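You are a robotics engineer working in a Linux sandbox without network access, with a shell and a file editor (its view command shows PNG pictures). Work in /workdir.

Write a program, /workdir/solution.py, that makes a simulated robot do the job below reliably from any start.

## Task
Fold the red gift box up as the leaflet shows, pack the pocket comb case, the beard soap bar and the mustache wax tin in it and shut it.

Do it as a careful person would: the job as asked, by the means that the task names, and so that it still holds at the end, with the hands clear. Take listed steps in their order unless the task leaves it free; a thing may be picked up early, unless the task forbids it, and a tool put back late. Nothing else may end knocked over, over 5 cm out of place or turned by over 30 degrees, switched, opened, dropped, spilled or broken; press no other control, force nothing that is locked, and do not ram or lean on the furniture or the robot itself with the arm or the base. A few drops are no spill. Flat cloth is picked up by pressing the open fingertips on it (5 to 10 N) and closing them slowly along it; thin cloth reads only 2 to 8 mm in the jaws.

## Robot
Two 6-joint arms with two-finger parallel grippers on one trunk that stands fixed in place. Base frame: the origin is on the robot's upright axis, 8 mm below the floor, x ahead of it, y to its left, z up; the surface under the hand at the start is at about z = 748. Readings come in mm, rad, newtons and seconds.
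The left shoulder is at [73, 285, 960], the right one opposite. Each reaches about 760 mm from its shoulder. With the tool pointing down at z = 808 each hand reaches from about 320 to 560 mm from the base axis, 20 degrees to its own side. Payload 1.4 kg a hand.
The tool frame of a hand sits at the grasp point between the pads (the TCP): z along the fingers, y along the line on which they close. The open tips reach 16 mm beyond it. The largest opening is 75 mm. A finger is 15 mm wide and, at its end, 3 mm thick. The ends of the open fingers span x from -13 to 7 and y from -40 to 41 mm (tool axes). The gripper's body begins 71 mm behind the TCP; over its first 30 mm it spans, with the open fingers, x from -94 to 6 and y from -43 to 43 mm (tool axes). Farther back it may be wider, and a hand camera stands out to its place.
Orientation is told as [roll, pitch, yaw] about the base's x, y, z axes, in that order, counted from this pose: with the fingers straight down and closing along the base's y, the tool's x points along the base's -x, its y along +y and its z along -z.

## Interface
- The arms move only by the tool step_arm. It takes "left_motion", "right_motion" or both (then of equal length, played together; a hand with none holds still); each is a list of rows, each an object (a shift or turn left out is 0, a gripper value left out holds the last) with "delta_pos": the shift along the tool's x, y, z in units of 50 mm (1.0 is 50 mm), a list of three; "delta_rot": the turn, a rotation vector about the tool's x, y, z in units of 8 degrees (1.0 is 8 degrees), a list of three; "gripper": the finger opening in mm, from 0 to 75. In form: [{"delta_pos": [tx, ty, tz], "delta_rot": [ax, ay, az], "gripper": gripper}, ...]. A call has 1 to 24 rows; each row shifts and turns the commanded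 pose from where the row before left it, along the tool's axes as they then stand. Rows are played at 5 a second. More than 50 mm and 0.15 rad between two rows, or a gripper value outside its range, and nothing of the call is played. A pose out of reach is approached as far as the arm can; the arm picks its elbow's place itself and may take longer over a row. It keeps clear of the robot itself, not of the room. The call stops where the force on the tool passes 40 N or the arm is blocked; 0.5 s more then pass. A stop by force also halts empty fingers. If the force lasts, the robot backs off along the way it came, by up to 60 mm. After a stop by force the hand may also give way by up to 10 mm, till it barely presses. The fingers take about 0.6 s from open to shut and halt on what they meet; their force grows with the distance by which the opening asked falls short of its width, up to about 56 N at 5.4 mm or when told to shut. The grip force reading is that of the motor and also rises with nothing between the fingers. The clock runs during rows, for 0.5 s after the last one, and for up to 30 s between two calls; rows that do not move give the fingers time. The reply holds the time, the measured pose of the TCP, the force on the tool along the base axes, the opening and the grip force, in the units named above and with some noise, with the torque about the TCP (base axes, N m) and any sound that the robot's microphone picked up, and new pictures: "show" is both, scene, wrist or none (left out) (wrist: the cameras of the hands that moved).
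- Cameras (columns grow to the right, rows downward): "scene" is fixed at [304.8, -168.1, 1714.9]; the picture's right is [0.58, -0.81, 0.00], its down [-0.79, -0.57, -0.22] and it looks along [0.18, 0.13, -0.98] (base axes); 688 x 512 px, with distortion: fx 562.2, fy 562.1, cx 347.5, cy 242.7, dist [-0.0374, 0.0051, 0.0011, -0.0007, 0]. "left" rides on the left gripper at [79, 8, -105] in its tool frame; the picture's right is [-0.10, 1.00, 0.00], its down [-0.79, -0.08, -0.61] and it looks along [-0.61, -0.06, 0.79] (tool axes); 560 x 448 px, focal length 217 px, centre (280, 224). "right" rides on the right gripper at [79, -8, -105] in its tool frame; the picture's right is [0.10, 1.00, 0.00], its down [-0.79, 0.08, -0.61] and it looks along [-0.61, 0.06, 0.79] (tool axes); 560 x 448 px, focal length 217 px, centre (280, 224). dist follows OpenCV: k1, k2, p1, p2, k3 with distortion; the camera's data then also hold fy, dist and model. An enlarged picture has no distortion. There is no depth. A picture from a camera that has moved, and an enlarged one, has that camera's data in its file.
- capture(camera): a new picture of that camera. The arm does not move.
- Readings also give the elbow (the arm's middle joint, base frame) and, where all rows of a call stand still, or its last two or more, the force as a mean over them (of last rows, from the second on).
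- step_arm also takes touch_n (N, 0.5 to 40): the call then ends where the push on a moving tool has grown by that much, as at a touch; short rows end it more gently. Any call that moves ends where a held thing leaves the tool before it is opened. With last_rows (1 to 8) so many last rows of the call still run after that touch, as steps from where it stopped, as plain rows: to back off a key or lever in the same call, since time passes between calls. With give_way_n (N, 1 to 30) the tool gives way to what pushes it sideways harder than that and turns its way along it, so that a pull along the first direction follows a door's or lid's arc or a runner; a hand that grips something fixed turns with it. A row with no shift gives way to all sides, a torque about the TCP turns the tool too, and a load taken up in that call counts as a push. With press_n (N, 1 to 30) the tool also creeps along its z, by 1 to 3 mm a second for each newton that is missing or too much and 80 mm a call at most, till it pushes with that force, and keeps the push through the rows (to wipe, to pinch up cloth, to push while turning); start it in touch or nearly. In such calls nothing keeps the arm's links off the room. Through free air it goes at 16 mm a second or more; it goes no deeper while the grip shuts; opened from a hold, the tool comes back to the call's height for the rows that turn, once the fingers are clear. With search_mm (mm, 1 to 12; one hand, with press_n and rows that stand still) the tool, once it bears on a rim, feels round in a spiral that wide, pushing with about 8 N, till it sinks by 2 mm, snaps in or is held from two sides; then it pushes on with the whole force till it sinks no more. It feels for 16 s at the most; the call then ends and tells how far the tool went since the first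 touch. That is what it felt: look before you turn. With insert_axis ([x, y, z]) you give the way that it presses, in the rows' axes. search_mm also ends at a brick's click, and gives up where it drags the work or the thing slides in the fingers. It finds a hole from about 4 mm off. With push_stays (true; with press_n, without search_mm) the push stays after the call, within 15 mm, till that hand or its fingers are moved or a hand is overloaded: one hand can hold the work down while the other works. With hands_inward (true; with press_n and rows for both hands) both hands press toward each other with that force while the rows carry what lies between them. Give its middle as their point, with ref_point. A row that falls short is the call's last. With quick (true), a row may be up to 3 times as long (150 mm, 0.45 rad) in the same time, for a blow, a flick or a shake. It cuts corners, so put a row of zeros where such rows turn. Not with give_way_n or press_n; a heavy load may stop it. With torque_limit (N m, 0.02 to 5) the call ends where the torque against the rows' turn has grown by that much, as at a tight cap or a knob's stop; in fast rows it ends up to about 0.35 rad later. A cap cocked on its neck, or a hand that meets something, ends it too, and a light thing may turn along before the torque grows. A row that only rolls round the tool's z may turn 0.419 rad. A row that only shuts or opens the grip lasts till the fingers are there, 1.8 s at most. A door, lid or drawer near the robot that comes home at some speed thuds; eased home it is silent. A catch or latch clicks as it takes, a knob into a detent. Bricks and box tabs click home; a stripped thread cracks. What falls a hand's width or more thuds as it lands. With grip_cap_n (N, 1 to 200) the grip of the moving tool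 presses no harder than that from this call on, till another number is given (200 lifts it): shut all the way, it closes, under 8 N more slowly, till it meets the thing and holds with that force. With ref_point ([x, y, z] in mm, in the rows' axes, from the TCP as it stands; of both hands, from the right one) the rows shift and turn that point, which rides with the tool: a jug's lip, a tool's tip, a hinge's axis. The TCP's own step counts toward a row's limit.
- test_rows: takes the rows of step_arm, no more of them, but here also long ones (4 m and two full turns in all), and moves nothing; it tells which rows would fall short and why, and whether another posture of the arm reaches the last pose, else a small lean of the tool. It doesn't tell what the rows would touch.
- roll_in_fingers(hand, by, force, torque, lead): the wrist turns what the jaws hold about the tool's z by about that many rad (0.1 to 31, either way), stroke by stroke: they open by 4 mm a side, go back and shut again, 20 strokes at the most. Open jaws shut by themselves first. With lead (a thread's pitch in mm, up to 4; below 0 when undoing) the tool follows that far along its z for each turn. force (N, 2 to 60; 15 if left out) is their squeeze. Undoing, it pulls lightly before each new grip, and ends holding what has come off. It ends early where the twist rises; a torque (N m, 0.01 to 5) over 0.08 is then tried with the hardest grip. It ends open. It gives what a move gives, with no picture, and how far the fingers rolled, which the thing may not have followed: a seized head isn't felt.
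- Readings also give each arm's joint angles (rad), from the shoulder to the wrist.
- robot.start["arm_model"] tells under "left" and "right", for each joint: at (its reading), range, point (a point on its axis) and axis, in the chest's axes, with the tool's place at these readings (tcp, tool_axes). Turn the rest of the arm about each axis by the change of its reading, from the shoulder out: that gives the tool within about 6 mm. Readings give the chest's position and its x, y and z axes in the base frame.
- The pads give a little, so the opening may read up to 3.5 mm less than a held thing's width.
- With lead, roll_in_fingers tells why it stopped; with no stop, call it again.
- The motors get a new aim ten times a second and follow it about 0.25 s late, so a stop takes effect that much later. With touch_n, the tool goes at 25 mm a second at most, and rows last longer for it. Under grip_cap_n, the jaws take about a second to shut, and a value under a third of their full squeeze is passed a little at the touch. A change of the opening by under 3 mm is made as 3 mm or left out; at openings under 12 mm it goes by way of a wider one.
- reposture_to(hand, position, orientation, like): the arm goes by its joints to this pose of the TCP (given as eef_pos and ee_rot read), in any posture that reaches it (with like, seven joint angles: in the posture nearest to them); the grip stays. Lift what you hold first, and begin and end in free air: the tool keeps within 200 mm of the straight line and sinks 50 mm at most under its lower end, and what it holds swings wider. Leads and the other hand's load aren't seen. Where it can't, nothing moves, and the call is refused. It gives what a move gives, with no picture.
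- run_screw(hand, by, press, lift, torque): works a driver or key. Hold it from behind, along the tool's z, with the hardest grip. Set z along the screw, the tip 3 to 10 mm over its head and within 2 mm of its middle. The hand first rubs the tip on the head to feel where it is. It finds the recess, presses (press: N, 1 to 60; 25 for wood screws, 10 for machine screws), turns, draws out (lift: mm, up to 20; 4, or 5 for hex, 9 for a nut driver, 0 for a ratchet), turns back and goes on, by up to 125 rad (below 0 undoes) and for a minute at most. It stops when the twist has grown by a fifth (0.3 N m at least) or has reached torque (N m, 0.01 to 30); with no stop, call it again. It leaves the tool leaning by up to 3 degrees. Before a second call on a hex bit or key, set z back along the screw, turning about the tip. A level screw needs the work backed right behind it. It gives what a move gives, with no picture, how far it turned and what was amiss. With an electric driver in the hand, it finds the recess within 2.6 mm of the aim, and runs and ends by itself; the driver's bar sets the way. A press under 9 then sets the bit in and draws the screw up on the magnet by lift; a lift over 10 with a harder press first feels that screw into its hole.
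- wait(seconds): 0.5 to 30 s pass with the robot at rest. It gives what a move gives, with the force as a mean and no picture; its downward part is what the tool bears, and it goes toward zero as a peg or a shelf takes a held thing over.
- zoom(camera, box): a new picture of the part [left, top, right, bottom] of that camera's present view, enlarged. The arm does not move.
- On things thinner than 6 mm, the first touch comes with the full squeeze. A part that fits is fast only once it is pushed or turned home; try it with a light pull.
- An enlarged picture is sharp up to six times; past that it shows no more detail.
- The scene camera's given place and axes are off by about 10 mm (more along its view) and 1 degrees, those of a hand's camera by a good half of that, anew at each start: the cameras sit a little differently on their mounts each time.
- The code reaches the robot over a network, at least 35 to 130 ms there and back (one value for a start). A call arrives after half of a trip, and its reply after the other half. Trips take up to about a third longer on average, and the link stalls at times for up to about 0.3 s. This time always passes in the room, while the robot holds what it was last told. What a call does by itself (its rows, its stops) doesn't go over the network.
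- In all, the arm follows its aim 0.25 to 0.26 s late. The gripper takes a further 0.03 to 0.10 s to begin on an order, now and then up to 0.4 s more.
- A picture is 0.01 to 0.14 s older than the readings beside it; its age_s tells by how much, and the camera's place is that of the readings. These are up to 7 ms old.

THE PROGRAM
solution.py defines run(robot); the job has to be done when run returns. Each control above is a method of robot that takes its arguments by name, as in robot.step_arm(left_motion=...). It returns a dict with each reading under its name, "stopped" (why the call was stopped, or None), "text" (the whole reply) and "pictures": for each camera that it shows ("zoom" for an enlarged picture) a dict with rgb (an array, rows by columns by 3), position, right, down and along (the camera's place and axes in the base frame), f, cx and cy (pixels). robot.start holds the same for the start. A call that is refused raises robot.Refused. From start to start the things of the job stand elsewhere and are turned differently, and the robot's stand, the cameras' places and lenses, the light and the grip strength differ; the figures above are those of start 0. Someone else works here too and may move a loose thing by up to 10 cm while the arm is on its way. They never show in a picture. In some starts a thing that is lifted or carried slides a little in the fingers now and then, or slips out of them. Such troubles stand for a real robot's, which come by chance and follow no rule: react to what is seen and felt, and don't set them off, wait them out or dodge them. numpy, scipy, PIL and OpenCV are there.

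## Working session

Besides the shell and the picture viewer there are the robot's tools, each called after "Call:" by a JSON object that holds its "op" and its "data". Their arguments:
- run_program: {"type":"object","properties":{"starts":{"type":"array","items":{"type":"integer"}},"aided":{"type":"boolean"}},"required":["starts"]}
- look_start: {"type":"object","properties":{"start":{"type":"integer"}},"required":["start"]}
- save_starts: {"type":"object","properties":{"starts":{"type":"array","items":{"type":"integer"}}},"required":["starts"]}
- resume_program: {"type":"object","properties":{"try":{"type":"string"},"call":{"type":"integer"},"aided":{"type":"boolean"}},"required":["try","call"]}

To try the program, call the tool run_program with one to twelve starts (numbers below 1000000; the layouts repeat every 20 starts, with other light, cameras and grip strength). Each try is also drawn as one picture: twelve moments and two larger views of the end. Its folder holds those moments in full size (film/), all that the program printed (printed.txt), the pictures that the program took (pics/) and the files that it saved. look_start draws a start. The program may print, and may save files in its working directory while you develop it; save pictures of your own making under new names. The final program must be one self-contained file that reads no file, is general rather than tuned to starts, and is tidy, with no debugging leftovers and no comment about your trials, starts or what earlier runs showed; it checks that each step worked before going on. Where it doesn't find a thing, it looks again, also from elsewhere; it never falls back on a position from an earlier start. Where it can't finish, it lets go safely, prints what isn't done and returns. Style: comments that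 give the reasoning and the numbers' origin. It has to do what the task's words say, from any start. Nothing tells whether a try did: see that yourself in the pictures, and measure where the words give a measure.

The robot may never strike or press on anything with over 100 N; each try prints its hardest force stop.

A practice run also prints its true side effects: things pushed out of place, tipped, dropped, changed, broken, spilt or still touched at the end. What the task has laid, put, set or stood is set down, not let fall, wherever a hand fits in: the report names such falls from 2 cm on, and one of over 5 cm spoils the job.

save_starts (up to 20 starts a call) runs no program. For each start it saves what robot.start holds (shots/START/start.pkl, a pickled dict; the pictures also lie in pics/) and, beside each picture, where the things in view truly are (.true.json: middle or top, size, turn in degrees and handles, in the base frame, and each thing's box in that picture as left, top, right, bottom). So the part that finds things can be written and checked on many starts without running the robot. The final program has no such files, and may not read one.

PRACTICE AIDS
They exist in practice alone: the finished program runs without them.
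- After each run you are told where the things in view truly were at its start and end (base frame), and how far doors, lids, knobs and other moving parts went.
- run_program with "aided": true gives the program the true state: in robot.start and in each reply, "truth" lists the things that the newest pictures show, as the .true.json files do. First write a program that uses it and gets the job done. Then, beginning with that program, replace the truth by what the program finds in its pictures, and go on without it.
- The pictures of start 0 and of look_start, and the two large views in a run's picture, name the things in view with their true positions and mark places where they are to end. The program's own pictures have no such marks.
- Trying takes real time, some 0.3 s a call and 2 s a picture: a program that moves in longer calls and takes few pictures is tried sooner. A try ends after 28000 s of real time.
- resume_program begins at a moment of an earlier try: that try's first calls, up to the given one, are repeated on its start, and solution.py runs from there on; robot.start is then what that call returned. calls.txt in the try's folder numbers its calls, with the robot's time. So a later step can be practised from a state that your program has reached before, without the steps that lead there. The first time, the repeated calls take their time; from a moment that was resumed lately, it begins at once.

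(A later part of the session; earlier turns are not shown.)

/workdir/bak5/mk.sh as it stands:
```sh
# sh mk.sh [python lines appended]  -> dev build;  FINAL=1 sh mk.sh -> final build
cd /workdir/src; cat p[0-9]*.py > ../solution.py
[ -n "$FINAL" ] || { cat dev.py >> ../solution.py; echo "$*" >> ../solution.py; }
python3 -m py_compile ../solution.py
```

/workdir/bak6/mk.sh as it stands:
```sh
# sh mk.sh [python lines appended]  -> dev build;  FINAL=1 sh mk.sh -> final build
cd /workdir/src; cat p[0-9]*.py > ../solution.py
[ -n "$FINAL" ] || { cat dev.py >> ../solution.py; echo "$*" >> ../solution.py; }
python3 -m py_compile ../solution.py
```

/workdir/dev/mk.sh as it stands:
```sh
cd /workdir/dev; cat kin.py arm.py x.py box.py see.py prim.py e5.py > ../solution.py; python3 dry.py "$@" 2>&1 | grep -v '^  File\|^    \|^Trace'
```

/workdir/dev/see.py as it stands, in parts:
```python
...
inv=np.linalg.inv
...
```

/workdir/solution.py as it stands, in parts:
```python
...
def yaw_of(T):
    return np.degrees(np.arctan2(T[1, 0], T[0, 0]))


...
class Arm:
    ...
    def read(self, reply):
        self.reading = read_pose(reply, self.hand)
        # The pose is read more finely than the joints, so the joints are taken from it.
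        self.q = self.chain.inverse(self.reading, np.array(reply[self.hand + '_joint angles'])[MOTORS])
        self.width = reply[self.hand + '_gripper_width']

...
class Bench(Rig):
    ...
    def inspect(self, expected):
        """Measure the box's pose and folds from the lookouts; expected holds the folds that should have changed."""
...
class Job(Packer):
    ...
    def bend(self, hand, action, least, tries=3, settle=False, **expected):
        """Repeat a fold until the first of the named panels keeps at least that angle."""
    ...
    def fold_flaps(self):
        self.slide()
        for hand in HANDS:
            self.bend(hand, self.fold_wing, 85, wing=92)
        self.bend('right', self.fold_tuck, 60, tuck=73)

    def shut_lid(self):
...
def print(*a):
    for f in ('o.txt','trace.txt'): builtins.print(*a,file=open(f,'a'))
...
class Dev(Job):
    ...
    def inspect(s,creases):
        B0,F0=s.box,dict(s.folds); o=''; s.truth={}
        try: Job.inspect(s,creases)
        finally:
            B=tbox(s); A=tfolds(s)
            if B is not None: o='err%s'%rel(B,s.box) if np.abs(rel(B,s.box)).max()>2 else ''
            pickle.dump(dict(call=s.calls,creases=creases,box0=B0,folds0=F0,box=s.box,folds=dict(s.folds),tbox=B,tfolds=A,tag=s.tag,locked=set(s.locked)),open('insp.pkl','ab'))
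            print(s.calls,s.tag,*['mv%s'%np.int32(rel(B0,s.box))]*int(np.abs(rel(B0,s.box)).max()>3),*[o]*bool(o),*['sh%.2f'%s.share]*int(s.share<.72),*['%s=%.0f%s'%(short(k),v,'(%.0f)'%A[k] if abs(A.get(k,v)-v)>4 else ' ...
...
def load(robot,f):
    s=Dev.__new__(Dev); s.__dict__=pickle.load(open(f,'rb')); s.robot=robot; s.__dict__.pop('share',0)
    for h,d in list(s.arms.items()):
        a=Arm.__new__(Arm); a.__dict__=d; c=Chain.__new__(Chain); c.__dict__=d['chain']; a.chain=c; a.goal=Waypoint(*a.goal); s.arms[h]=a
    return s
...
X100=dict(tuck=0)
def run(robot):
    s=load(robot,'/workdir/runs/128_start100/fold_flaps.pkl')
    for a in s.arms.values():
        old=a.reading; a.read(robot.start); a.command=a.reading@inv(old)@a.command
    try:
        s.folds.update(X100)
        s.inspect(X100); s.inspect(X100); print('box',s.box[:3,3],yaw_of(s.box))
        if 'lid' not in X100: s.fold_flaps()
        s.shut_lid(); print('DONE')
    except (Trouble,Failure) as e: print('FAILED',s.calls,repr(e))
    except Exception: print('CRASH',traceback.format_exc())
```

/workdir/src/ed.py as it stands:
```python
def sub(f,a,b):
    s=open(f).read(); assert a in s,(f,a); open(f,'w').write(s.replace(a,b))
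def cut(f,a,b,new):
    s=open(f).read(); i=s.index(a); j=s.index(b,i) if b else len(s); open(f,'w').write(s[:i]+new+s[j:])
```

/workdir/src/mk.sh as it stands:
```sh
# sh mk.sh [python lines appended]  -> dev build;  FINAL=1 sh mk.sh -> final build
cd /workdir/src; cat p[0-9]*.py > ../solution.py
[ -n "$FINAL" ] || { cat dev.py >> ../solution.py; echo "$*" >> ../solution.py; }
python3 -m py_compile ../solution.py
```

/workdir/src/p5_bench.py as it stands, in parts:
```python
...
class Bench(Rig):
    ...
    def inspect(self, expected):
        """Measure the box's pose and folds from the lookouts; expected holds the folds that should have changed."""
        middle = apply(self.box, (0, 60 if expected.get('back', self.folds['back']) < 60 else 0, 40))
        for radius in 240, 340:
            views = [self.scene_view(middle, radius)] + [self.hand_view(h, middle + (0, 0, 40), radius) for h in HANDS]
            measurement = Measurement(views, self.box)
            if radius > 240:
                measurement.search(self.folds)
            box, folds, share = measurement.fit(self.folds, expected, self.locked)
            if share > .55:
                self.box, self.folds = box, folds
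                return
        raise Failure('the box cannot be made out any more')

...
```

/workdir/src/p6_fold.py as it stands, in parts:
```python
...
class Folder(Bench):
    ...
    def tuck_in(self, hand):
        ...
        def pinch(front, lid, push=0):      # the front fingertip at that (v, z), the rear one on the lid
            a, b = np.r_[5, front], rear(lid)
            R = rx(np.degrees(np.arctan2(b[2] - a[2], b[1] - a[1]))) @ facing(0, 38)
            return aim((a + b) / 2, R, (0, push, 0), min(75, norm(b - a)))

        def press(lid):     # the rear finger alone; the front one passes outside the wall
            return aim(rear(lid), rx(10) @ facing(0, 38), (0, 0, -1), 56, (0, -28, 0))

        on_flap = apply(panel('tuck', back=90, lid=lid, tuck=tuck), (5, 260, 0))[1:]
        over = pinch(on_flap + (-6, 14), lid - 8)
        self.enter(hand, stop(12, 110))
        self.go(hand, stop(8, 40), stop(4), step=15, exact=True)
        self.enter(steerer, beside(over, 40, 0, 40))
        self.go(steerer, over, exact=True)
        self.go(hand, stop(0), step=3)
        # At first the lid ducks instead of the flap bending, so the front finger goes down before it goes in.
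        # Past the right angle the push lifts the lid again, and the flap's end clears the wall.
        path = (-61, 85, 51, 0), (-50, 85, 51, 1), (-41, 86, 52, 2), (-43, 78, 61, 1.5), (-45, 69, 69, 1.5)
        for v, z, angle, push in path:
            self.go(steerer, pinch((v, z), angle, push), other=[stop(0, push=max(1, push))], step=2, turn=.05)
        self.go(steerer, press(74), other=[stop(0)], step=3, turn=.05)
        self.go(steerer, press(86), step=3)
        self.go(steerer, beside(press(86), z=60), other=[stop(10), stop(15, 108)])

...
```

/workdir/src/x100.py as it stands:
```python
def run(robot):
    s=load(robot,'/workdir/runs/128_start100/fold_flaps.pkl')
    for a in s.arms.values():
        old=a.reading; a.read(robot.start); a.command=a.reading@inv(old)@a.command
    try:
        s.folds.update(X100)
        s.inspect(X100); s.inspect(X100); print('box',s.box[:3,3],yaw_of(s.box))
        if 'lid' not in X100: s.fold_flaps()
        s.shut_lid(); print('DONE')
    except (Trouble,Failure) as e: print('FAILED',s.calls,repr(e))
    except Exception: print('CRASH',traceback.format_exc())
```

Call:
{"op": "resume_program", "data": {"try": "127_start100", "call": 1261, "aided": true}}

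```text
start 100: the program ran to its end; ended at 2675 s after 119 calls; force stops 0; side effects: none; picture: runs/129_start100/film.png
truly, at the start (base frame, mm): red gift box middle [396.0, -114.0, 745.0], turned -63.0 degrees; pocket comb case middle [626.0, -272.0, 752.0], turned -112.0 degrees; red gift box inside top [400.0, -112.0, 746.0], turned -63.0 degrees; beard soap bar middle [349.0, -385.0, 754.0], turned 56.0 degrees; mustache wax tin middle [573.0, 156.0, 753.0], turned 122.0 degrees; red gift box left wall top middle [330.0, 19.0, 745.0], turned to 0.0 degrees (shut 90.0, open 0.0); red gift box left inner wall middle [316.0, 47.0, 745.0], turned to 0.0 degrees (shut 90.0, open 0.0); red gift box left front ear middle [272.0, -52.0, 745.0], turned to -0.0 degrees (shut 90.0, open 0.0); red gift box left outer wall middle [344.0, -9.0, 745.0], turned to -0.0 degrees (shut 90.0, open 0.0); red gift box right front ear middle [371.0, -250.0, 745.0], turned to -0.0 degrees (shut 90.0, open 0.0); red gift box left back ear middle [421.0, 22.0, 745.0], turned to 0.0 degrees (shut 90.0, open 0.0); red gift box right wall top middle [462.0, -247.0, 745.0], turned to 0.0 degrees (shut 90.0, open 0.0); red gift box right outer wall middle [448.0, -219.0, 745.0], turned to -0.0 degrees (shut 90.0, open 0.0); red gift box front wall middle [320.0, -152.0, 745.0], turned to 0.0 degrees (shut 90.0, open 0.0); red gift box right inner wall middle [476.0, -275.0, 745.0], turned to 0.0 degrees (shut 90.0, open 0.0); red gift box back wall middle [472.0, -76.0, 745.0], turned to -0.0 degrees (shut 90.0, open 0.0)
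truly, at the end (base frame, mm): red gift box middle [397.0, -5.0, 745.0], turned -92.0 degrees; red gift box inside top [401.0, -5.0, 746.0], turned -92.0 degrees; beard soap bar middle [422.0, -38.0, 756.0], turned 90.0 degrees; mustache wax tin middle [414.0, 39.0, 755.0], turned -141.0 degrees; red gift box left wall top middle [399.0, 81.0, 803.0], turned to 96.7 degrees (shut 90.0, open 0.0); red gift box right wall top middle [395.0, -91.0, 803.0], turned to 95.8 degrees (shut 90.0, open 0.0); red gift box left front ear middle [368.0, 82.0, 773.0], turned to 89.5 degrees (shut 90.0, open 0.0); red gift box left outer wall middle [399.0, 83.0, 775.0], turned to 89.6 degrees (shut 90.0, open 0.0); red gift box right front ear middle [363.0, -90.0, 773.0], turned to 89.5 degrees (shut 90.0, open 0.0); red gift box left lid wing middle [398.0, 75.0, 780.0], turned to 89.0 degrees (shut 90.0, open 0.0); red gift box left inner wall middle [399.0, 79.0, 774.0], turned to 83.6 degrees (shut 90.0, open 0.0); red gift box right outer wall middle [395.0, -94.0, 775.0], turned to 89.6 degrees (shut 90.0, open 0.0); red gift box right lid wing middle [394.0, -85.0, 780.0], turned to 91.1 degrees (shut 90.0, open 0.0); red gift box right inner wall middle [395.0, -89.0, 774.0], turned to 83.9 degrees (shut 90.0, open 0.0); red gift box left back ear middle [430.0, 80.0, 772.0], turned to 89.5 degrees (shut 90.0, open 0.0); red gift box lid middle [397.0, -5.0, 801.0], turned to 91.1 degrees (shut 90.0, open 0.0)
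truly, parts that move: red gift box left wall top turns from 90 (shut) to 0 (open) degrees: 0 at the start, -0.3 to 103.1 on the way, 96.7 at the end; red gift box left inner wall turns from 90 (shut) to 0 (open) degrees: 0 at the start, 0 to 106 on the way, 83.6 at the end; red gift box left front ear turns from 90 (shut) to 0 (open) degrees: -0 at the start, -27.5 to 157.2 on the way, 89.5 at the end; red gift box left outer wall turns from 90 (shut) to 0 (open) degrees: -0 at the start, -0.1 to 90.5 on the way, 89.6 at the end; red gift box right front ear turns from 90 (shut) to 0 (open) degrees: -0 at the start, -27.6 to 158.5 on the way, 89.5 at the end; red gift box left back ear turns from 90 (shut) to 0 (open) degrees: 0 at the start, -27.9 to 160.3 on the way, 89.5 at the end; red gift box right wall top turns from 90 (shut) to 0 (open) degrees: 0 at the start, -0.6 to 103.3 on the way, 95.8 at the end; red gift box right outer wall turns from 90 (shut) to 0 (open) degrees: -0 at the start, -4 to 90.5 on the way, 89.6 at the end
```

```bash
cd /workdir/runs/129_start100; cat o.txt; grep  "fold_tuck\|tuck_in\|bear" trace.txt | cut -c1-150
```

```text
1246 fold_tuck r mv[ 1 -5  1] sh0.70 tk=-1
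1251 fold_tuck r sh0.69 tk=-1
box [389.1   0.8 746.3] -90.99140554564265
1287 fold_tuck r mv[-1  6  1] sh0.71 tk=73
1315 lower_lid r l=51 tk=72
1345 tuck_in r sh0.62 l=89 tk=85
1360 press_lid r sh0.57 l=91
DONE
1246 fold_tuck r mv[ 1 -5  1] sh0.70 tk=-1
1251 fold_tuck r sh0.69 tk=-1
1259 bear_down:1 L[ 69.9 -31.6  59.9] g0 F[ 1 -1  4] 
1260 bear_down:4 L[ 70.5 -30.7  58.6] g0 F[ 1 -1 10] 
1266 fold_tuck:17 R[ -1.2  57.5 180.6] g40 F[ 0 -1  1] 
  !! 1267 fold_tuck:18 stopped in row 11 (right hand): the held thing left the tool
1268 fold_tuck:18 R[  1.4  62.8 168.6] g3 F[ 1 -1  2] box[-1.9  5.8  1.3] l=-1.1 tk=84
1269 fold_tuck:19 box[-2.1  5.7  1.1]
1270 fold_tuck:20 R[ -0.3   0.2 232.7] g0 F[ 0  0 -1] box[-2.1  5.7  1.1] l=1.3 tk=48
1275 fold_tuck:24 R[  2.2  31.5 205.1] g0 F[ 2 -2 -2] box[-2.1  5.7  1.1]
1276 fold_tuck:26 R[  4.3  11.8 171.9] g0 F[-1  2  2] box[-2.1  5.7  1.1] l=7 tk=77
1277 fold_tuck:26 R[  4.4  18.8 145.3] g0 F[0 1 3] box[-2.2  5.7  1.2] tk=126
1278 fold_tuck:27 box[-2.2  5.7  1.2]
1279 fold_tuck:29 R[ -0.1  17.4 204.4] g0 F[ 1 -1 -2] box[-2.1  5.7  1.1] l=1.7 tk=75
1287 fold_tuck r mv[-1  6  1] sh0.71 tk=73
1294 bear_down:1 L[ 73.  -45.5  59.8] g0 F[ 0 -1  3] 
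1295 bear_down:4 L[ 73.9 -45.4  57.2] g0 F[-1  0 14] 
1317 tuck_in:21 R[ -8.8  77.7 112.3] g0 F[ 2 -4 -2] 
1322 tuck_in:22 R[-6.4 69.1 18.4] g0 F[-2  3  0] 
1324 tuck_in:23 L[ 45.6 -34.6 155.3] g71 F[ 1 -1  0] 
1328 tuck_in:24 L[  5.7 -29.8 120.1] g71 F[0 1 0] 
1329 tuck_in:25 R[-7.2 66.3 18. ] g0 F[-1  2  0] 
1330 tuck_in:30 L[  2.8 -34.7  96.6] g65 F[-1  2  0] R[-7.1 63.9 18. ] g0 F[-1  2  0]  l=59 tk=88
1331 tuck_in:30 L[  4.3 -25.9  99. ] g55 F[ 0 -1  1] R[-7.1 63.9 18. ] g0 F[-2  3  0]  l=56 tk=108
1332 tuck_in:30 L[  4.8 -18.5  99. ] g46 F[-1 -1  2] R[-7.4 63.4 18. ] g0 F[ 0  4 -1]  tk=126
1333 tuck_in:30 L[  4.2 -24.2  90.6] g42 F[ 0 -1  1] R[-7.3 63.5 18. ] g0 F[ 0  2 -1]  l=59 tk=124
1334 tuck_in:30 L[  3.9 -26.8  83.2] g37 F[0 0 2] R[-7.3 63.5 18. ] g0 F[-1  2  1]  l=63
1335 tuck_in:31 L[  4.3 -47.   76.9] g54 F[ 1 -1  1] R[-6.5 64.9 18. ] g0 F[1 1 0]  l=74 tk=101
1336 tuck_in:32 L[  4.1 -49.4  63. ] g54 F[0 0 2]  l=86 tk=94
1337 tuck_in:33 L[  6.3 -52.1 118.6] g54 F[ 0 -1  0] R[ -9.6  80.4 108.6] g0 F[ 0 -2 -1] 
1345 tuck_in r sh0.62 l=89 tk=85
```

```bash
cd /workdir/src; sh mk.sh "X100=dict(tuck=63,lid=50)"; cat x100.py >> ../solution.py; python3 -m py_compile ../solution.py
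```

```text
(no output)
```

Call:
{"op": "resume_program", "data": {"try": "127_start100", "call": 1353, "aided": true}}

```text
start 100: the program ran to its end; ended at 2849 s after 134 calls; force stops 0; side effects: none; picture: runs/130_start100/film.png
truly, at the start (base frame, mm): red gift box middle [396.0, -114.0, 745.0], turned -63.0 degrees; pocket comb case middle [626.0, -272.0, 752.0], turned -112.0 degrees; red gift box inside top [400.0, -112.0, 746.0], turned -63.0 degrees; beard soap bar middle [349.0, -385.0, 754.0], turned 56.0 degrees; mustache wax tin middle [573.0, 156.0, 753.0], turned 122.0 degrees; red gift box left wall top middle [330.0, 19.0, 745.0], turned to 0.0 degrees (shut 90.0, open 0.0); red gift box left inner wall middle [316.0, 47.0, 745.0], turned to 0.0 degrees (shut 90.0, open 0.0); red gift box left front ear middle [272.0, -52.0, 745.0], turned to -0.0 degrees (shut 90.0, open 0.0); red gift box left outer wall middle [344.0, -9.0, 745.0], turned to -0.0 degrees (shut 90.0, open 0.0); red gift box right front ear middle [371.0, -250.0, 745.0], turned to -0.0 degrees (shut 90.0, open 0.0); red gift box left back ear middle [421.0, 22.0, 745.0], turned to 0.0 degrees (shut 90.0, open 0.0); red gift box right wall top middle [462.0, -247.0, 745.0], turned to 0.0 degrees (shut 90.0, open 0.0); red gift box right outer wall middle [448.0, -219.0, 745.0], turned to -0.0 degrees (shut 90.0, open 0.0); red gift box front wall middle [320.0, -152.0, 745.0], turned to 0.0 degrees (shut 90.0, open 0.0); red gift box right inner wall middle [476.0, -275.0, 745.0], turned to 0.0 degrees (shut 90.0, open 0.0); red gift box back wall middle [472.0, -76.0, 745.0], turned to -0.0 degrees (shut 90.0, open 0.0)
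truly, at the end (base frame, mm): red gift box middle [407.0, -7.0, 745.0], turned -95.0 degrees; pocket comb case middle [382.0, -21.0, 754.0], turned -91.0 degrees; beard soap bar middle [430.0, -42.0, 756.0], turned 86.0 degrees; mustache wax tin middle [425.0, 36.0, 755.0], turned -143.0 degrees; red gift box right lid wing middle [396.0, -86.0, 818.0], turned to 91.1 degrees (shut 90.0, open 0.0); red gift box right wall top middle [399.0, -93.0, 803.0], turned to 95.7 degrees (shut 90.0, open 0.0); red gift box left lid wing middle [410.0, 73.0, 818.0], turned to 89.0 degrees (shut 90.0, open 0.0); red gift box left wall top middle [415.0, 79.0, 803.0], turned to 95.9 degrees (shut 90.0, open 0.0); red gift box right outer wall middle [399.0, -95.0, 775.0], turned to 89.6 degrees (shut 90.0, open 0.0); red gift box right inner wall middle [400.0, -90.0, 774.0], turned to 83.8 degrees (shut 90.0, open 0.0); red gift box left outer wall middle [415.0, 81.0, 775.0], turned to 89.6 degrees (shut 90.0, open 0.0); red gift box left inner wall middle [415.0, 76.0, 774.0], turned to 84.0 degrees (shut 90.0, open 0.0); red gift box tuck flap middle [350.0, -2.0, 854.0], turned to 66.2 degrees (shut 90.0, open 0.0); red gift box lid middle [417.0, -8.0, 835.0], turned to 53.3 degrees (shut 90.0, open 0.0); red gift box front wall middle [352.0, -2.0, 774.0], turned to 90.7 degrees (shut 90.0, open 0.0); red gift box back wall middle [462.0, -12.0, 774.0], turned to 91.3 degrees (shut 90.0, open 0.0)
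truly, parts that move: red gift box left wall top turns from 90 (shut) to 0 (open) degrees: 0 at the start, 0 to 96.6 on the way, 95.9 at the end; red gift box left inner wall turns from 90 (shut) to 0 (open) degrees: 0 at the start, 0 to 84.1 on the way, 84 at the end; red gift box left front ear turns from 90 (shut) to 0 (open) degrees: -0 at the start, -0 to -0 on the way, -0 at the end; red gift box left outer wall turns from 90 (shut) to 0 (open) degrees: -0 at the start, -0 to 90.4 on the way, 89.6 at the end; red gift box right front ear turns from 90 (shut) to 0 (open) degrees: -0 at the start, -0 to 89.5 on the way, 89.5 at the end; red gift box left back ear turns from 90 (shut) to 0 (open) degrees: 0 at the start, 0 to 0 on the way, 0 at the end; red gift box right wall top turns from 90 (shut) to 0 (open) degrees: 0 at the start, 0 to 96 on the way, 95.7 at the end; red gift box right outer wall turns from 90 (shut) to 0 (open) degrees: -0 at the start, -0 to 90.1 on the way, 89.6 at the end
```

```bash
cd /workdir/runs/130_start100; cat o.txt; grep  "fold_tuck\|tuck_in\|bear" trace.txt | cut -c1-150
```

```text
1246 fold_tuck r mv[ 3 -7  1] l=50 Rw=94 tk=66
1251 fold_tuck r l=51 tk=66
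box [386.7  -0.6 746.3] -91.19917878179913
1282 tuck_in r mv[0 5 0] sh0.69 l=54 tk=61
1313 tuck_in r mv[0 3 0] sh0.67 l=55 tk=62
1344 tuck_in r sh0.71 l=56 tk=62
1375 tuck_in r mv[ 0  5 -1] sh0.71 l=56 tk=64
FAILED 1375 Failure('could not fold the lid')
1246 fold_tuck r mv[ 3 -7  1] l=50 Rw=94 tk=66
1251 fold_tuck r l=51 tk=66
1253 tuck_in:21 R[-10.5  77.9 112.4] g0 F[ 3 -5  0]  b=91 Lw=89 l=48 Rw=91 tk=69
1258 tuck_in:22 R[-9.4 66.2 17.6] g0 F[-1  0  0] 
1260 tuck_in:23 L[ 43.5 -38.  158.5] g74 F[ 2 -1  0] 
1265 tuck_in:24 L[  3.2 -33.7 121.3] g74 F[0 2 1] 
1266 tuck_in:25 R[-9.6 66.6 17.7] g0 F[-1  2 -1] 
1267 tuck_in:30 L[  5.1 -36.6  95.8] g64 F[0 0 0] R[-9.  62.9 17.5] g0 F[-1  2  0]  l=63 tk=82
1268 tuck_in:30 L[  4.  -31.   96.8] g55 F[ 0 -1  0] R[-8.6 63.1 17.5] g0 F[-1  1  1]  tk=100
1269 tuck_in:30 L[  5.  -32.3  93.4] g46 F[ 3 -4  4] R[-8.4 64.3 17.7] g0 F[1 4 1]  f=91
1270 tuck_in:30 L[  4.6 -35.8  84.3] g42 F[ 1 -3  2] R[-7.6 66.3 17.4] g0 F[0 2 2] box[-0.1  2.5 -0.1] l=68 tk=98
1271 tuck_in:30 L[  3.9 -38.6  77.7] g37 F[ 3 -5  5] R[-7.6 67.4 17.5] g0 F[1 3 2] box[ 0.1  3.3 -0.4] l=71 tk=96
1272 tuck_in:31 L[  4.3 -51.2  75.6] g55 F[ 0 -1  1] R[-7.7 69.2 17.4] g0 F[1 0 1] box[ 0.2  4.3 -0.3] l=77 tk=69
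1273 tuck_in:32 L[  4.2 -53.2  62.9] g55 F[1 0 1] box[ 0.2  4.3 -0.3] l=86 tk=65
1274 tuck_in:33 L[  5.3 -55.4 118.4] g55 F[ 1  0 -1] R[-12.2  79.2 107.9] g0 F[-1  2  0] box[ 0.2  4.4 -0.3] l=54
1282 tuck_in r mv[0 5 0] sh0.69 l=54 tk=61
1284 tuck_in:21 R[-11.1  76.6 111.9] g0 F[ 2 -3 -1] 
1289 tuck_in:22 R[-13.3  69.2  21. ] g0 F[-1  3  0] 
1291 tuck_in:23 L[ 44.5 -42.  154.3] g74 F[ 1 -2  0] 
1296 tuck_in:24 L[  2.9 -38.9 119.3] g74 F[ 1 -3  0] 
1297 tuck_in:25 R[-9.2 66.  18.6] g0 F[-1  3 -1] 
1298 tuck_in:30 L[  5.  -35.3  96.1] g65 F[-1  0  0] R[-8.1 63.2 17.3] g0 F[-1  2 -1]  l=67 tk=78
1299 tuck_in:30 L[  5.1 -33.2  94.9] g55 F[ 0 -1  0] R[-7.9 63.6 17.5] g0 F[0 3 0]  l=71 tk=87
1300 tuck_in:30 L[  5.3 -34.6  91.4] g46 F[ 1 -4  3] R[-8.3 63.9 17.5] g0 F[0 5 0]  tk=95
1301 tuck_in:30 L[  5.2 -37.3  82.7] g39 F[ 1 -3  2] R[-8.4 67.3 17.4] g0 F[0 3 0] box[-0.3  2.7 -0. ] l=76 tk=92
1302 tuck_in:30 L[  5.4 -39.6  75.2] g36 F[ 0 -4  3] R[-8.5 67.7 17.4] g0 F[0 3 1] box[-0.5  2.8 -0.2] l=80 tk=89
1303 tuck_in:31 L[  5.2 -52.2  75.2] g55 F[ 1 -2  1] R[-8.6 68.4 17.7] g0 F[-1  1 -1] box[-0.5  2.8 -0.2] l=77 tk=69
1304 tuck_in:32 L[  5.4 -53.5  63.1] g55 F[0 0 2] box[-0.5  2.8 -0.2] l=86 tk=65
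1305 tuck_in:33 L[  6.1 -55.2 118.1] g55 F[ 0 -1 -1] R[-13.7  79.2 106.7] g0 F[-1  1 -1] box[-0.6  2.8 -0.2] l=54
1313 tuck_in r mv[0 3 0] sh0.67 l=55 tk=62
1315 tuck_in:21 R[-12.3  76.8 111.4] g0 F[ 1 -3  0] 
1320 tuck_in:22 R[-13.4  65.5  17.2] g0 F[-1  2 -1] 
1322 tuck_in:23 L[ 45.1 -41.5 154. ] g74 F[ 2 -2  0] 
1327 tuck_in:24 L[  4.1 -41.6 115. ] g74 F[0 0 0] 
1328 tuck_in:25 R[-9.7 65.9 17.9] g0 F[-2  3  0] 
1329 tuck_in:30 L[  6.8 -35.2  96.7] g64 F[0 0 1] R[-9.6 62.1 18. ] g0 F[0 1 1] box[ 0.  -1.9 -0.2] l=68 tk=77
1330 tuck_in:30 L[  4.  -33.2  97.3] g55 F[-1  0  1] R[-9.9 62.1 18.2] g0 F[0 3 0] box[ 0.  -1.9 -0.2] l=74
1331 tuck_in:30 L[  4.5 -35.5  89.6] g46 F[ 0 -3  2] R[-10.6  63.2  18.1] g0 F[1 4 1]  l=78 tk=85
1332 tuck_in:30 L[  5.9 -38.2  81.3] g40 F[ 1 -2  1] R[-11.1  65.2  18.2] g0 F[1 3 0]  l=82 tk=83
1333 tuck_in:30 L[  5.4 -40.6  75.3] g37 F[ 2 -4  4] R[-11.   65.5  18.2] g0 F[1 3 1] box[-1.4  1.9 -1.2] l=84 tk=80
1334 tuck_in:31 L[  5.  -52.4  75.5] g57 F[ 0 -2  1] R[-11.   66.5  18.1] g0 F[0 0 0] box[-1.4  1.9 -1.2] l=77 tk=69
1335 tuck_in:32 L[  5.4 -53.9  62.6] g57 F[-1  0  2] box[-1.4  1.9 -1.2] l=86 tk=65
1336 tuck_in:33 L[  6.1 -55.7 118.9] g57 F[0 0 0] R[-15.2  78.2 107.1] g0 F[-1  2 -1] box[-1.3  1.9 -1.3] l=53
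1344 tuck_in r sh0.71 l=56 tk=62
1346 tuck_in:21 R[-11.9  76.  112.3] g0 F[ 1 -3  0] 
1351 tuck_in:22 R[-13.7  68.1  21.9] g0 F[ 2 -1  0] 
1353 tuck_in:23 L[ 44.6 -41.7 150.8] g74 F[ 1 -2  0] 
1358 tuck_in:24 L[  3.2 -39.5 115. ] g74 F[0 1 0] 
1359 tuck_in:25 R[-8.3 65.7 17.8] g0 F[-2  3 -1] 
1360 tuck_in:30 L[  5.2 -34.6  96.8] g64 F[0 0 0] R[-7.5 62.7 16.7] g0 F[-1  2  0] box[ 0.2 -2.  -0.1] l=69 tk=77
1361 tuck_in:30 L[  5.  -33.7  94.5] g55 F[ 0 -1  1] R[-7.6 62.9 16.8] g0 F[1 3 0] box[ 0.2 -2.  -0.1] l=72 tk=88
1362 tuck_in:30 L[  6.6 -35.1  89.8] g46 F[ 1 -5  1] R[-7.7 63.2 16.7] g0 F[1 3 0]  l=74 tk=94
1363 tuck_in:30 L[  6.6 -36.1  82.1] g42 F[ 1 -4  2] R[-7.9 66.4 17.9] g0 F[2 3 1] box[-0.1  2.9 -1.3] l=78 tk=90
1364 tuck_in:30 L[  6.3 -39.1  74.3] g37 F[ 1 -4  3] R[-8.  67.2 18. ] g0 F[1 2 1] box[-0.1  3.3 -1.1] l=81 tk=87
1365 tuck_in:31 L[  5.1 -50.6  75.3] g57 F[ 1 -2  0] R[-9.5 68.1 19.4] g0 F[0 2 0] box[-0.2  3.9 -1.3] l=77 tk=69
1366 tuck_in:32 L[  5.1 -52.   62.8] g57 F[0 0 2] box[-0.2  3.9 -1.3] l=86 tk=66
1367 tuck_in:33 L[  6.1 -54.  118.5] g57 F[ 0  0 -1] R[-13.3  78.3 108. ] g0 F[-1  0  1] box[-0.2  3.9 -1.2] l=53
1375 tuck_in r mv[ 0  5 -1] sh0.71 l=56 tk=64
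```

```bash
cd /workdir; mkdir -p bak7; cp src/*.py bak7/; cd src; cat ed.py; cat > e.py <<'EOF'
from ed import *
sub('p6_fold.py', """        # Past the right angle the push lifts the lid again, and the flap's end clears the wall.
        path = (-61, 85, 51, 0), (-50, 85, 51, 1), (-41, 86, 52, 2), (-43, 78, 61, 1.5), (-45, 69, 69, 1.5)
""", """        # Once the flap hangs steeply, the finger lifts its end over the wall, however far the lid has ducked.
        path = [(-63, 85, 51, 0), (-53, 86, 51, .5), (-45, 98, 48, 1), (-35, 103, 48, 1.5),
                (-41, 86, 56, 2), (-43, 78, 62, 1.5), (-45, 69, 69, 1.5)]
""")
sub('p6_fold.py', "(5, 260, 0))[1:]", "(5, 264, 0))[1:]")
EOF
python3 e.py; sh mk.sh "X100=dict(tuck=63,lid=50)"; cat x100.py >> ../solution.py; python3 -m py_compile ../solution.py
```

```text
def sub(f,a,b):
    s=open(f).read(); assert a in s,(f,a); open(f,'w').write(s.replace(a,b))
def cut(f,a,b,new):
    s=open(f).read(); i=s.index(a); j=s.index(b,i) if b else len(s); open(f,'w').write(s[:i]+new+s[j:])
```

Call:
{"op": "resume_program", "data": {"try": "127_start100", "call": 1443, "aided": true}}

```text
start 100: the program ran to its end; ended at 2976 s after 110 calls; force stops 0; side effects: none; picture: runs/131_start100/film.png
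truly, at the start (base frame, mm): red gift box middle [396.0, -114.0, 745.0], turned -63.0 degrees; pocket comb case middle [626.0, -272.0, 752.0], turned -112.0 degrees; red gift box inside top [400.0, -112.0, 746.0], turned -63.0 degrees; beard soap bar middle [349.0, -385.0, 754.0], turned 56.0 degrees; mustache wax tin middle [573.0, 156.0, 753.0], turned 122.0 degrees; red gift box left wall top middle [330.0, 19.0, 745.0], turned to 0.0 degrees (shut 90.0, open 0.0); red gift box left inner wall middle [316.0, 47.0, 745.0], turned to 0.0 degrees (shut 90.0, open 0.0); red gift box left front ear middle [272.0, -52.0, 745.0], turned to -0.0 degrees (shut 90.0, open 0.0); red gift box left outer wall middle [344.0, -9.0, 745.0], turned to -0.0 degrees (shut 90.0, open 0.0); red gift box right front ear middle [371.0, -250.0, 745.0], turned to -0.0 degrees (shut 90.0, open 0.0); red gift box left back ear middle [421.0, 22.0, 745.0], turned to 0.0 degrees (shut 90.0, open 0.0); red gift box right wall top middle [462.0, -247.0, 745.0], turned to 0.0 degrees (shut 90.0, open 0.0); red gift box right outer wall middle [448.0, -219.0, 745.0], turned to -0.0 degrees (shut 90.0, open 0.0); red gift box front wall middle [320.0, -152.0, 745.0], turned to 0.0 degrees (shut 90.0, open 0.0); red gift box right inner wall middle [476.0, -275.0, 745.0], turned to 0.0 degrees (shut 90.0, open 0.0); red gift box back wall middle [472.0, -76.0, 745.0], turned to -0.0 degrees (shut 90.0, open 0.0)
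truly, at the end (base frame, mm): pocket comb case middle [369.0, -31.0, 754.0], turned -87.0 degrees; red gift box right wall top middle [389.0, -101.0, 803.0], turned to 95.6 degrees (shut 90.0, open 0.0); red gift box left wall top middle [393.0, 71.0, 803.0], turned to 95.7 degrees (shut 90.0, open 0.0); red gift box right outer wall middle [389.0, -103.0, 775.0], turned to 89.6 degrees (shut 90.0, open 0.0); red gift box right lid wing middle [389.0, -94.0, 780.0], turned to 91.2 degrees (shut 90.0, open 0.0); red gift box right inner wall middle [389.0, -98.0, 774.0], turned to 83.8 degrees (shut 90.0, open 0.0); red gift box left outer wall middle [393.0, 74.0, 775.0], turned to 89.6 degrees (shut 90.0, open 0.0); red gift box left lid wing middle [392.0, 66.0, 780.0], turned to 89.0 degrees (shut 90.0, open 0.0); red gift box left inner wall middle [393.0, 69.0, 774.0], turned to 83.9 degrees (shut 90.0, open 0.0); red gift box lid middle [392.0, -15.0, 801.0], turned to 91.5 degrees (shut 90.0, open 0.0); red gift box front wall middle [335.0, -14.0, 774.0], turned to 89.8 degrees (shut 90.0, open 0.0); red gift box tuck flap middle [337.0, -14.0, 773.0], turned to 88.0 degrees (shut 90.0, open 0.0); red gift box back wall middle [447.0, -16.0, 774.0], turned to 90.7 degrees (shut 90.0, open 0.0)
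truly, parts that move: red gift box left wall top turns from 90 (shut) to 0 (open) degrees: 0 at the start, 0 to 96.1 on the way, 95.7 at the end; red gift box left inner wall turns from 90 (shut) to 0 (open) degrees: 0 at the start, 0 to 84.1 on the way, 83.9 at the end; red gift box left front ear turns from 90 (shut) to 0 (open) degrees: -0 at the start, -0 to -0 on the way, -0 at the end; red gift box left outer wall turns from 90 (shut) to 0 (open) degrees: -0 at the start, -0 to 90.4 on the way, 89.6 at the end; red gift box right front ear turns from 90 (shut) to 0 (open) degrees: -0 at the start, -0 to 89.5 on the way, 89.5 at the end; red gift box left back ear turns from 90 (shut) to 0 (open) degrees: 0 at the start, 0 to 0 on the way, 0 at the end; red gift box right wall top turns from 90 (shut) to 0 (open) degrees: 0 at the start, 0 to 95.8 on the way, 95.6 at the end; red gift box right outer wall turns from 90 (shut) to 0 (open) degrees: -0 at the start, -0 to 90.4 on the way, 89.6 at the end
```

```bash
cd /workdir/runs/131_start100; cat o.txt; grep  "tuck_in:[23][04-9123]" trace.txt | cut -c1-150
```

```text
1246 fold_tuck r mv[ 4 21 -5] l=55 Rw=95 tk=65
1251 fold_tuck r l=55 tk=65
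box [416.3  -2.8 746.3] -97.86544949453793
1280 drag mv[ 9 -1  2] l=43
  !! 1294 tuck_in:24 left hand out of reach, approached as far as the arm can: row 1 (row 1: the arm would meet the other arm; short by 3.0 mm and 0.017 rad)
fold the lid: a pose was out of reach
1304 tuck_in r mv[ 0 -3 -1] l=43 tk=68
1334 tuck_in r l=86 tk=88(95)
1351 press_lid r sh0.61 l=91
DONE
1282 tuck_in:21 R[-11.1  79.1 110.4] g0 F[ 1 -4 -1] 
1287 tuck_in:22 R[-9.3 67.4 16.2] g0 F[ 0  1 -1] 
1289 tuck_in:23 L[ 43.  -26.5 176.7] g75 F[ 1 -2  0] 
  !! 1294 tuck_in:24 left hand out of reach, approached as far as the arm can: row 1 (row 1: the arm would meet the other arm; short by 3.0 mm and 0.0
1306 tuck_in:21 R[ -9.2  78.2 110.1] g0 F[ 1 -3  0] 
1311 tuck_in:22 R[-9.  66.7 18.9] g0 F[0 0 0] 
1313 tuck_in:23 L[ 45.1 -27.2 173.3] g75 F[ 1 -1  0] 
1315 tuck_in:24 L[  4.3 -24.1 134.6] g75 F[1 0 0] 
1316 tuck_in:25 R[-8.2 66.5 17. ] g0 F[-1  3  0] 
1317 tuck_in:31 L[  3.5 -34.5 100.4] g66 F[-2  1  0] R[-8.2 63.4 15.7] g0 F[-1  3  0] box[-0.4 -1.5  0.1] l=64 tk=79
1318 tuck_in:31 L[  2.9 -31.3 102.3] g57 F[0 0 0] R[-8.3 63.7 15.4] g0 F[-1  3  1] box[-0.4 -1.5  0.1] l=67 tk=87
1319 tuck_in:31 L[  2.3 -29.5 106.2] g50 F[ 1 -3  0] R[-8.4 63.9 15.4] g0 F[-1  3  1] box[-0.4 -1.5  0.1] l=62 tk=93
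1320 tuck_in:31 L[  3.4 -24.9 108.4] g38 F[ 0 -5  0] R[-8.6 63.6 15.3] g0 F[ 0  2 -1]  l=58 tk=112
1321 tuck_in:31 L[  4.7 -24.8  99. ] g41 F[ 0 -3  2] R[-8.6 63.7 15.4] g0 F[-1  3  1]  l=66 tk=123
1322 tuck_in:31 L[  4.1 -28.3  89.7] g38 F[ 1 -2  2] R[-8.1 64.1 15.5] g0 F[0 1 1]  l=70 tk=121
1323 tuck_in:31 L[  4.1 -31.5  81.9] g38 F[ 0 -2  3] R[-8.1 64.1 15.6] g0 F[0 2 1]  l=75 tk=118
1324 tuck_in:32 L[  6.  -47.3  79.8] g54 F[ 1 -2  0] R[-8.  66.4 15.7] g0 F[0 0 0] box[-1.2  1.6 -2. ] tk=101
1325 tuck_in:33 L[  6.1 -48.8  66.8] g54 F[-1  1  2] box[-1.2  1.6 -2. ] l=84 tk=95
1326 tuck_in:34 L[  8.1 -50.8 124.8] g54 F[0 1 0] R[ -9.8  81.9 105.1] g0 F[ 1 -1 -1] box[-1.2  1.7 -1.9]
```

```bash
cd /workdir/src; cat > x100.py <<'EOF'
def run(robot):
    s=load(robot,'/workdir/runs/128_start100/fold_flaps.pkl')
    for a in s.arms.values():
        old=a.reading; a.read(robot.start); a.command=a.reading@inv(old)@a.command
    try:
        s.folds.update(X100)
        s.inspect(X100); s.inspect(X100); print('box',s.box[:3,3],yaw_of(s.box))
        if 'lid' not in X100: s.fold_flaps(); s.shut_lid()
        else: s.bend('right', s.tuck_in, 62, tries=2, lid=78, tuck=95)
        print('DONE')
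    except (Trouble,Failure) as e: print('FAILED',s.calls,repr(e))
    except Exception: print('CRASH',traceback.format_exc())
EOF
cat > e.py <<'EOF'
from ed import *
cut('p6_fold.py', "        path = [(-63, 85, 51, 0)", "        for v, z, angle, push in path:", """        path = [(-69, 79, 51, 0), (-59, 84, 51, .5), (-48, 94, 48, 1), (-36, 100, 48, 1.5),
                (-41, 86, 56, 2), (-43, 78, 62, 1.5), (-45, 69, 69, 1.5)]
""")
EOF
python3 e.py; sh mk.sh "X100=dict(tuck=63,lid=50)"; cat x100.py >> ../solution.py; python3 -m py_compile ../solution.py
```

```text
(no output)
```

Call:
{"op": "resume_program", "data": {"try": "127_start100", "call": 1443, "aided": true}}

```text
start 100: the program ran to its end; ended at 2850 s after 43 calls; force stops 0; side effects: none; picture: runs/132_start100/film.png
truly, at the start (base frame, mm): red gift box middle [396.0, -114.0, 745.0], turned -63.0 degrees; pocket comb case middle [626.0, -272.0, 752.0], turned -112.0 degrees; red gift box inside top [400.0, -112.0, 746.0], turned -63.0 degrees; beard soap bar middle [349.0, -385.0, 754.0], turned 56.0 degrees; mustache wax tin middle [573.0, 156.0, 753.0], turned 122.0 degrees; red gift box left wall top middle [330.0, 19.0, 745.0], turned to 0.0 degrees (shut 90.0, open 0.0); red gift box left inner wall middle [316.0, 47.0, 745.0], turned to 0.0 degrees (shut 90.0, open 0.0); red gift box left front ear middle [272.0, -52.0, 745.0], turned to -0.0 degrees (shut 90.0, open 0.0); red gift box left outer wall middle [344.0, -9.0, 745.0], turned to -0.0 degrees (shut 90.0, open 0.0); red gift box right front ear middle [371.0, -250.0, 745.0], turned to -0.0 degrees (shut 90.0, open 0.0); red gift box left back ear middle [421.0, 22.0, 745.0], turned to 0.0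 degrees (shut 90.0, open 0.0); red gift box right wall top middle [462.0, -247.0, 745.0], turned to 0.0 degrees (shut 90.0, open 0.0); red gift box right outer wall middle [448.0, -219.0, 745.0], turned to -0.0 degrees (shut 90.0, open 0.0); red gift box front wall middle [320.0, -152.0, 745.0], turned to 0.0 degrees (shut 90.0, open 0.0); red gift box right inner wall middle [476.0, -275.0, 745.0], turned to 0.0 degrees (shut 90.0, open 0.0); red gift box back wall middle [472.0, -76.0, 745.0], turned to -0.0 degrees (shut 90.0, open 0.0)
truly, at the end (base frame, mm): red gift box middle [420.0, -11.0, 745.0], turned -99.0 degrees; pocket comb case middle [394.0, -23.0, 754.0], turned -95.0 degrees; beard soap bar middle [440.0, -47.0, 756.0], turned 82.0 degrees; red gift box right wall top middle [406.0, -96.0, 803.0], turned to 95.7 degrees (shut 90.0, open 0.0); red gift box right lid wing middle [404.0, -89.0, 788.0], turned to 91.1 degrees (shut 90.0, open 0.0); red gift box right outer wall middle [406.0, -98.0, 775.0], turned to 89.6 degrees (shut 90.0, open 0.0); red gift box left wall top middle [434.0, 75.0, 803.0], turned to 95.9 degrees (shut 90.0, open 0.0); red gift box right inner wall middle [407.0, -93.0, 774.0], turned to 83.8 degrees (shut 90.0, open 0.0); red gift box left lid wing middle [430.0, 69.0, 789.0], turned to 89.0 degrees (shut 90.0, open 0.0); red gift box left outer wall middle [434.0, 77.0, 775.0], turned to 89.6 degrees (shut 90.0, open 0.0); red gift box left inner wall middle [434.0, 72.0, 774.0], turned to 84.0 degrees (shut 90.0, open 0.0); red gift box tuck flap middle [367.0, -2.0, 790.0], turned to 96.3 degrees (shut 90.0, open 0.0); red gift box front wall middle [365.0, -2.0, 774.0], turned to 89.9 degrees (shut 90.0,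 open 0.0); red gift box lid middle [421.0, -11.0, 810.0], turned to 82.4 degrees (shut 90.0, open 0.0)
truly, parts that move: red gift box left wall top turns from 90 (shut) to 0 (open) degrees: 0 at the start, 0 to 96 on the way, 95.9 at the end; red gift box left inner wall turns from 90 (shut) to 0 (open) degrees: 0 at the start, 0 to 84 on the way, 84 at the end; red gift box left front ear turns from 90 (shut) to 0 (open) degrees: -0 at the start, -0 to -0 on the way, -0 at the end; red gift box left outer wall turns from 90 (shut) to 0 (open) degrees: -0 at the start, -0 to 89.6 on the way, 89.6 at the end; red gift box right front ear turns from 90 (shut) to 0 (open) degrees: -0 at the start, -0 to -0 on the way, -0 at the end; red gift box left back ear turns from 90 (shut) to 0 (open) degrees: 0 at the start, 0 to 0 on the way, 0 at the end; red gift box right wall top turns from 90 (shut) to 0 (open) degrees: 0 at the start, 0 to 95.7 on the way, 95.7 at the end; red gift box right outer wall turns from 90 (shut) to 0 (open) degrees: -0 at the start, -0 to 89.6 on the way, 89.6 at the end
```

```bash
cd /workdir/runs/$(ls /workdir/runs | sort -n | tail -1); pwd; cat o.txt; grep  "tuck_in:\(24\|3\)" trace.txt | cut -c1-150
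```

```text
/workdir/runs/132_start100
1246 fold_tuck r mv[ 4 21 -5] l=55 Rw=95 tk=65
1251 fold_tuck r l=55 tk=65
box [416.3  -2.7 746.3] -97.86434828937107
1284 tuck_in r sh0.68 Lw=89 l=84 Rw=88 tk=186(96)
DONE
1265 tuck_in:24 L[  5.1 -37.6 116. ] g75 F[ 1 -1 -1] 
1267 tuck_in:31 L[  0.9 -37.7  99.4] g75 F[0 2 1] R[-8.6 62.2 16.2] g0 F[0 1 0]  l=60 tk=81
1268 tuck_in:31 L[  0.1 -34.4 102.6] g64 F[ 1 -2 -1] R[-8.7 62.2 16.3] g0 F[-1  2  0]  tk=85
1269 tuck_in:31 L[  0.2 -27.6 107.2] g53 F[ 1 -3  0] R[-8.8 63.  16.3] g0 F[0 2 0]  tk=99
1270 tuck_in:31 L[  0.5 -22.1 109.6] g40 F[ 2 -5  0] R[-8.5 63.1 16.3] g0 F[0 3 1]  l=54 tk=118
1271 tuck_in:31 L[  2.7 -21.2 104.6] g40 F[-1 -1  0] R[-8.5 63.1 16.3] g0 F[0 4 1]  l=58 tk=128
1272 tuck_in:31 L[  1.  -25.3  97.7] g40 F[1 0 1] R[-8.3 63.5 16.2] g0 F[1 1 1]  l=61 tk=125
1273 tuck_in:31 L[  1.2 -28.9  88. ] g36 F[ 1 -2  0] R[-8.3 63.5 16.2] g0 F[1 1 0]  l=66
1274 tuck_in:32 L[  0.7 -48.4  82.6] g55 F[ 1 -1  1] R[-8.3 64.6 17.1] g0 F[0 0 0]  l=72 tk=102
1275 tuck_in:33 L[  1.2 -50.7  68.8] g55 F[-1  1  2]  l=82 tk=96
1276 tuck_in:34 L[  3.2 -52.9 125.7] g55 F[ 0 -1  0] R[-13.2  78.6 105.7] g0 F[ 0 -1 -1] 
```

```bash
cd /workdir/src; cat > e.py <<'EOF'
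from ed import *
sub('p6_fold.py', "(-48, 94, 48, 1), (-36, 100, 48, 1.5)", "(-48, 92, 48, 1), (-36, 98, 48, 1.5)")
sub('p5_bench.py', "        for radius in 240, 340:\n", "        # Even a true fit may match little more than half of the contours, where red stands before red.\n        for radius, enough in (240, .55), (340, .42):\n")
sub('p5_bench.py', "if share > .55:", "if share > enough:")
EOF
python3 e.py; grep -h -- '-- fold_flaps' ../runs/118_start36/o.txt ../runs/118_start37/o.txt ../runs/128_start106/o.txt ../runs/124_start54/o.txt; sh mk.sh "RESUME=('118_start36','fold_flaps'); Dev.lid_home=False"
```

```text
-- fold_flaps 939
-- fold_flaps 1055
-- fold_flaps 988
-- fold_flaps 1062
```

Call:
{"op": "resume_program", "data": {"try": "118_start36", "call": 939, "aided": true}}

```text
start 36: the program ran to its end; ended at 1833 s after 104 calls; force stops 0; side effects: none; picture: runs/133_start36/film.png
truly, at the start (base frame, mm): red gift box middle [409.0, -161.0, 742.0], turned -93.0 degrees; pocket comb case middle [537.0, -378.0, 749.0], turned -38.0 degrees; red gift box inside top [413.0, -161.0, 743.0], turned -93.0 degrees; beard soap bar middle [374.0, -323.0, 753.0], turned -62.0 degrees; mustache wax tin middle [380.0, 244.0, 750.0], turned -89.0 degrees; red gift box right front ear middle [320.0, -266.0, 742.0], turned to -0.0 degrees (shut 90.0, open 0.0); red gift box front wall middle [325.0, -156.0, 742.0], turned to 0.0 degrees (shut 90.0, open 0.0); red gift box right outer wall middle [403.0, -278.0, 742.0], turned to -0.0 degrees (shut 90.0, open 0.0); red gift box left front ear middle [332.0, -46.0, 742.0], turned to -0.0 degrees (shut 90.0, open 0.0); red gift box right wall top middle [401.0, -309.0, 742.0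], turned to 0.0 degrees (shut 90.0, open 0.0); red gift box right inner wall middle [399.0, -340.0, 742.0], turned to 0.0 degrees (shut 90.0, open 0.0); red gift box left inner wall middle [419.0, 19.0, 742.0], turned to 0.0 degrees (shut 90.0, open 0.0); red gift box left wall top middle [417.0, -12.0, 742.0], turned to 0.0 degrees (shut 90.0, open 0.0); red gift box left outer wall middle [416.0, -43.0, 742.0], turned to -0.0 degrees (shut 90.0, open 0.0); red gift box right back ear middle [486.0, -275.0, 742.0], turned to -0.0 degrees (shut 90.0, open 0.0); red gift box back wall middle [494.0, -165.0, 742.0], turned to -0.0 degrees (shut 90.0, open 0.0)
truly, at the end (base frame, mm): red gift box middle [399.0, 7.0, 742.0], turned -93.0 degrees; pocket comb case middle [364.0, 1.0, 751.0], turned 85.0 degrees; red gift box inside top [403.0, 7.0, 743.0], turned -93.0 degrees; beard soap bar middle [427.0, -24.0, 753.0], turned 89.0 degrees; mustache wax tin middle [425.0, 51.0, 752.0], turned -1.0 degrees; red gift box left wall top middle [403.0, 94.0, 800.0], turned to 95.8 degrees (shut 90.0, open 0.0); red gift box right wall top middle [396.0, -79.0, 800.0], turned to 88.0 degrees (shut 90.0, open 0.0); red gift box left front ear middle [372.0, 95.0, 770.0], turned to 89.5 degrees (shut 90.0, open 0.0); red gift box right front ear middle [364.0, -77.0, 770.0], turned to 89.5 degrees (shut 90.0, open 0.0); red gift box left outer wall middle [403.0, 96.0, 771.0], turned to 89.6 degrees (shut 90.0, open 0.0); red gift box left lid wing middle [401.0, 84.0, 785.0], turned to 98.4 degrees (shut 90.0, open 0.0); red gift box right outer wall middle [395.0, -81.0, 771.0], turned to 89.6 degrees (shut 90.0, open 0.0); red gift box right lid wing middle [394.0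, -69.0, 785.0], turned to 98.7 degrees (shut 90.0, open 0.0); red gift box left inner wall middle [403.0, 91.0, 771.0], turned to 83.6 degrees (shut 90.0, open 0.0); red gift box right inner wall middle [396.0, -76.0, 772.0], turned to 91.8 degrees (shut 90.0, open 0.0); red gift box right back ear middle [427.0, -80.0, 770.0], turned to 89.5 degrees (shut 90.0, open 0.0)
truly, parts that move: red gift box right front ear turns from 90 (shut) to 0 (open) degrees: -0 at the start, -30.5 to 158 on the way, 89.5 at the end; red gift box front wall turns from 90 (shut) to 0 (open) degrees: 0 at the start, 0 to 153.1 on the way, 89.5 at the end; red gift box right outer wall turns from 90 (shut) to 0 (open) degrees: -0 at the start, -0.2 to 90.5 on the way, 89.6 at the end; red gift box left front ear turns from 90 (shut) to 0 (open) degrees: -0 at the start, -28 to 158.2 on the way, 89.5 at the end; red gift box right wall top turns from 90 (shut) to 0 (open) degrees: 0 at the start, -0.6 to 98.9 on the way, 88 at the end; red gift box right inner wall turns from 90 (shut) to 0 (open) degrees: 0 at the start, -0.4 to 110 on the way, 91.8 at the end; red gift box left inner wall turns from 90 (shut) to 0 (open) degrees: 0 at the start, 0 to 99.8 on the way, 83.6 at the end; red gift box left wall top turns from 90 (shut) to 0 (open) degrees: 0 at the start, -0.6 to 100.8 on the way, 95.8 at the end
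```

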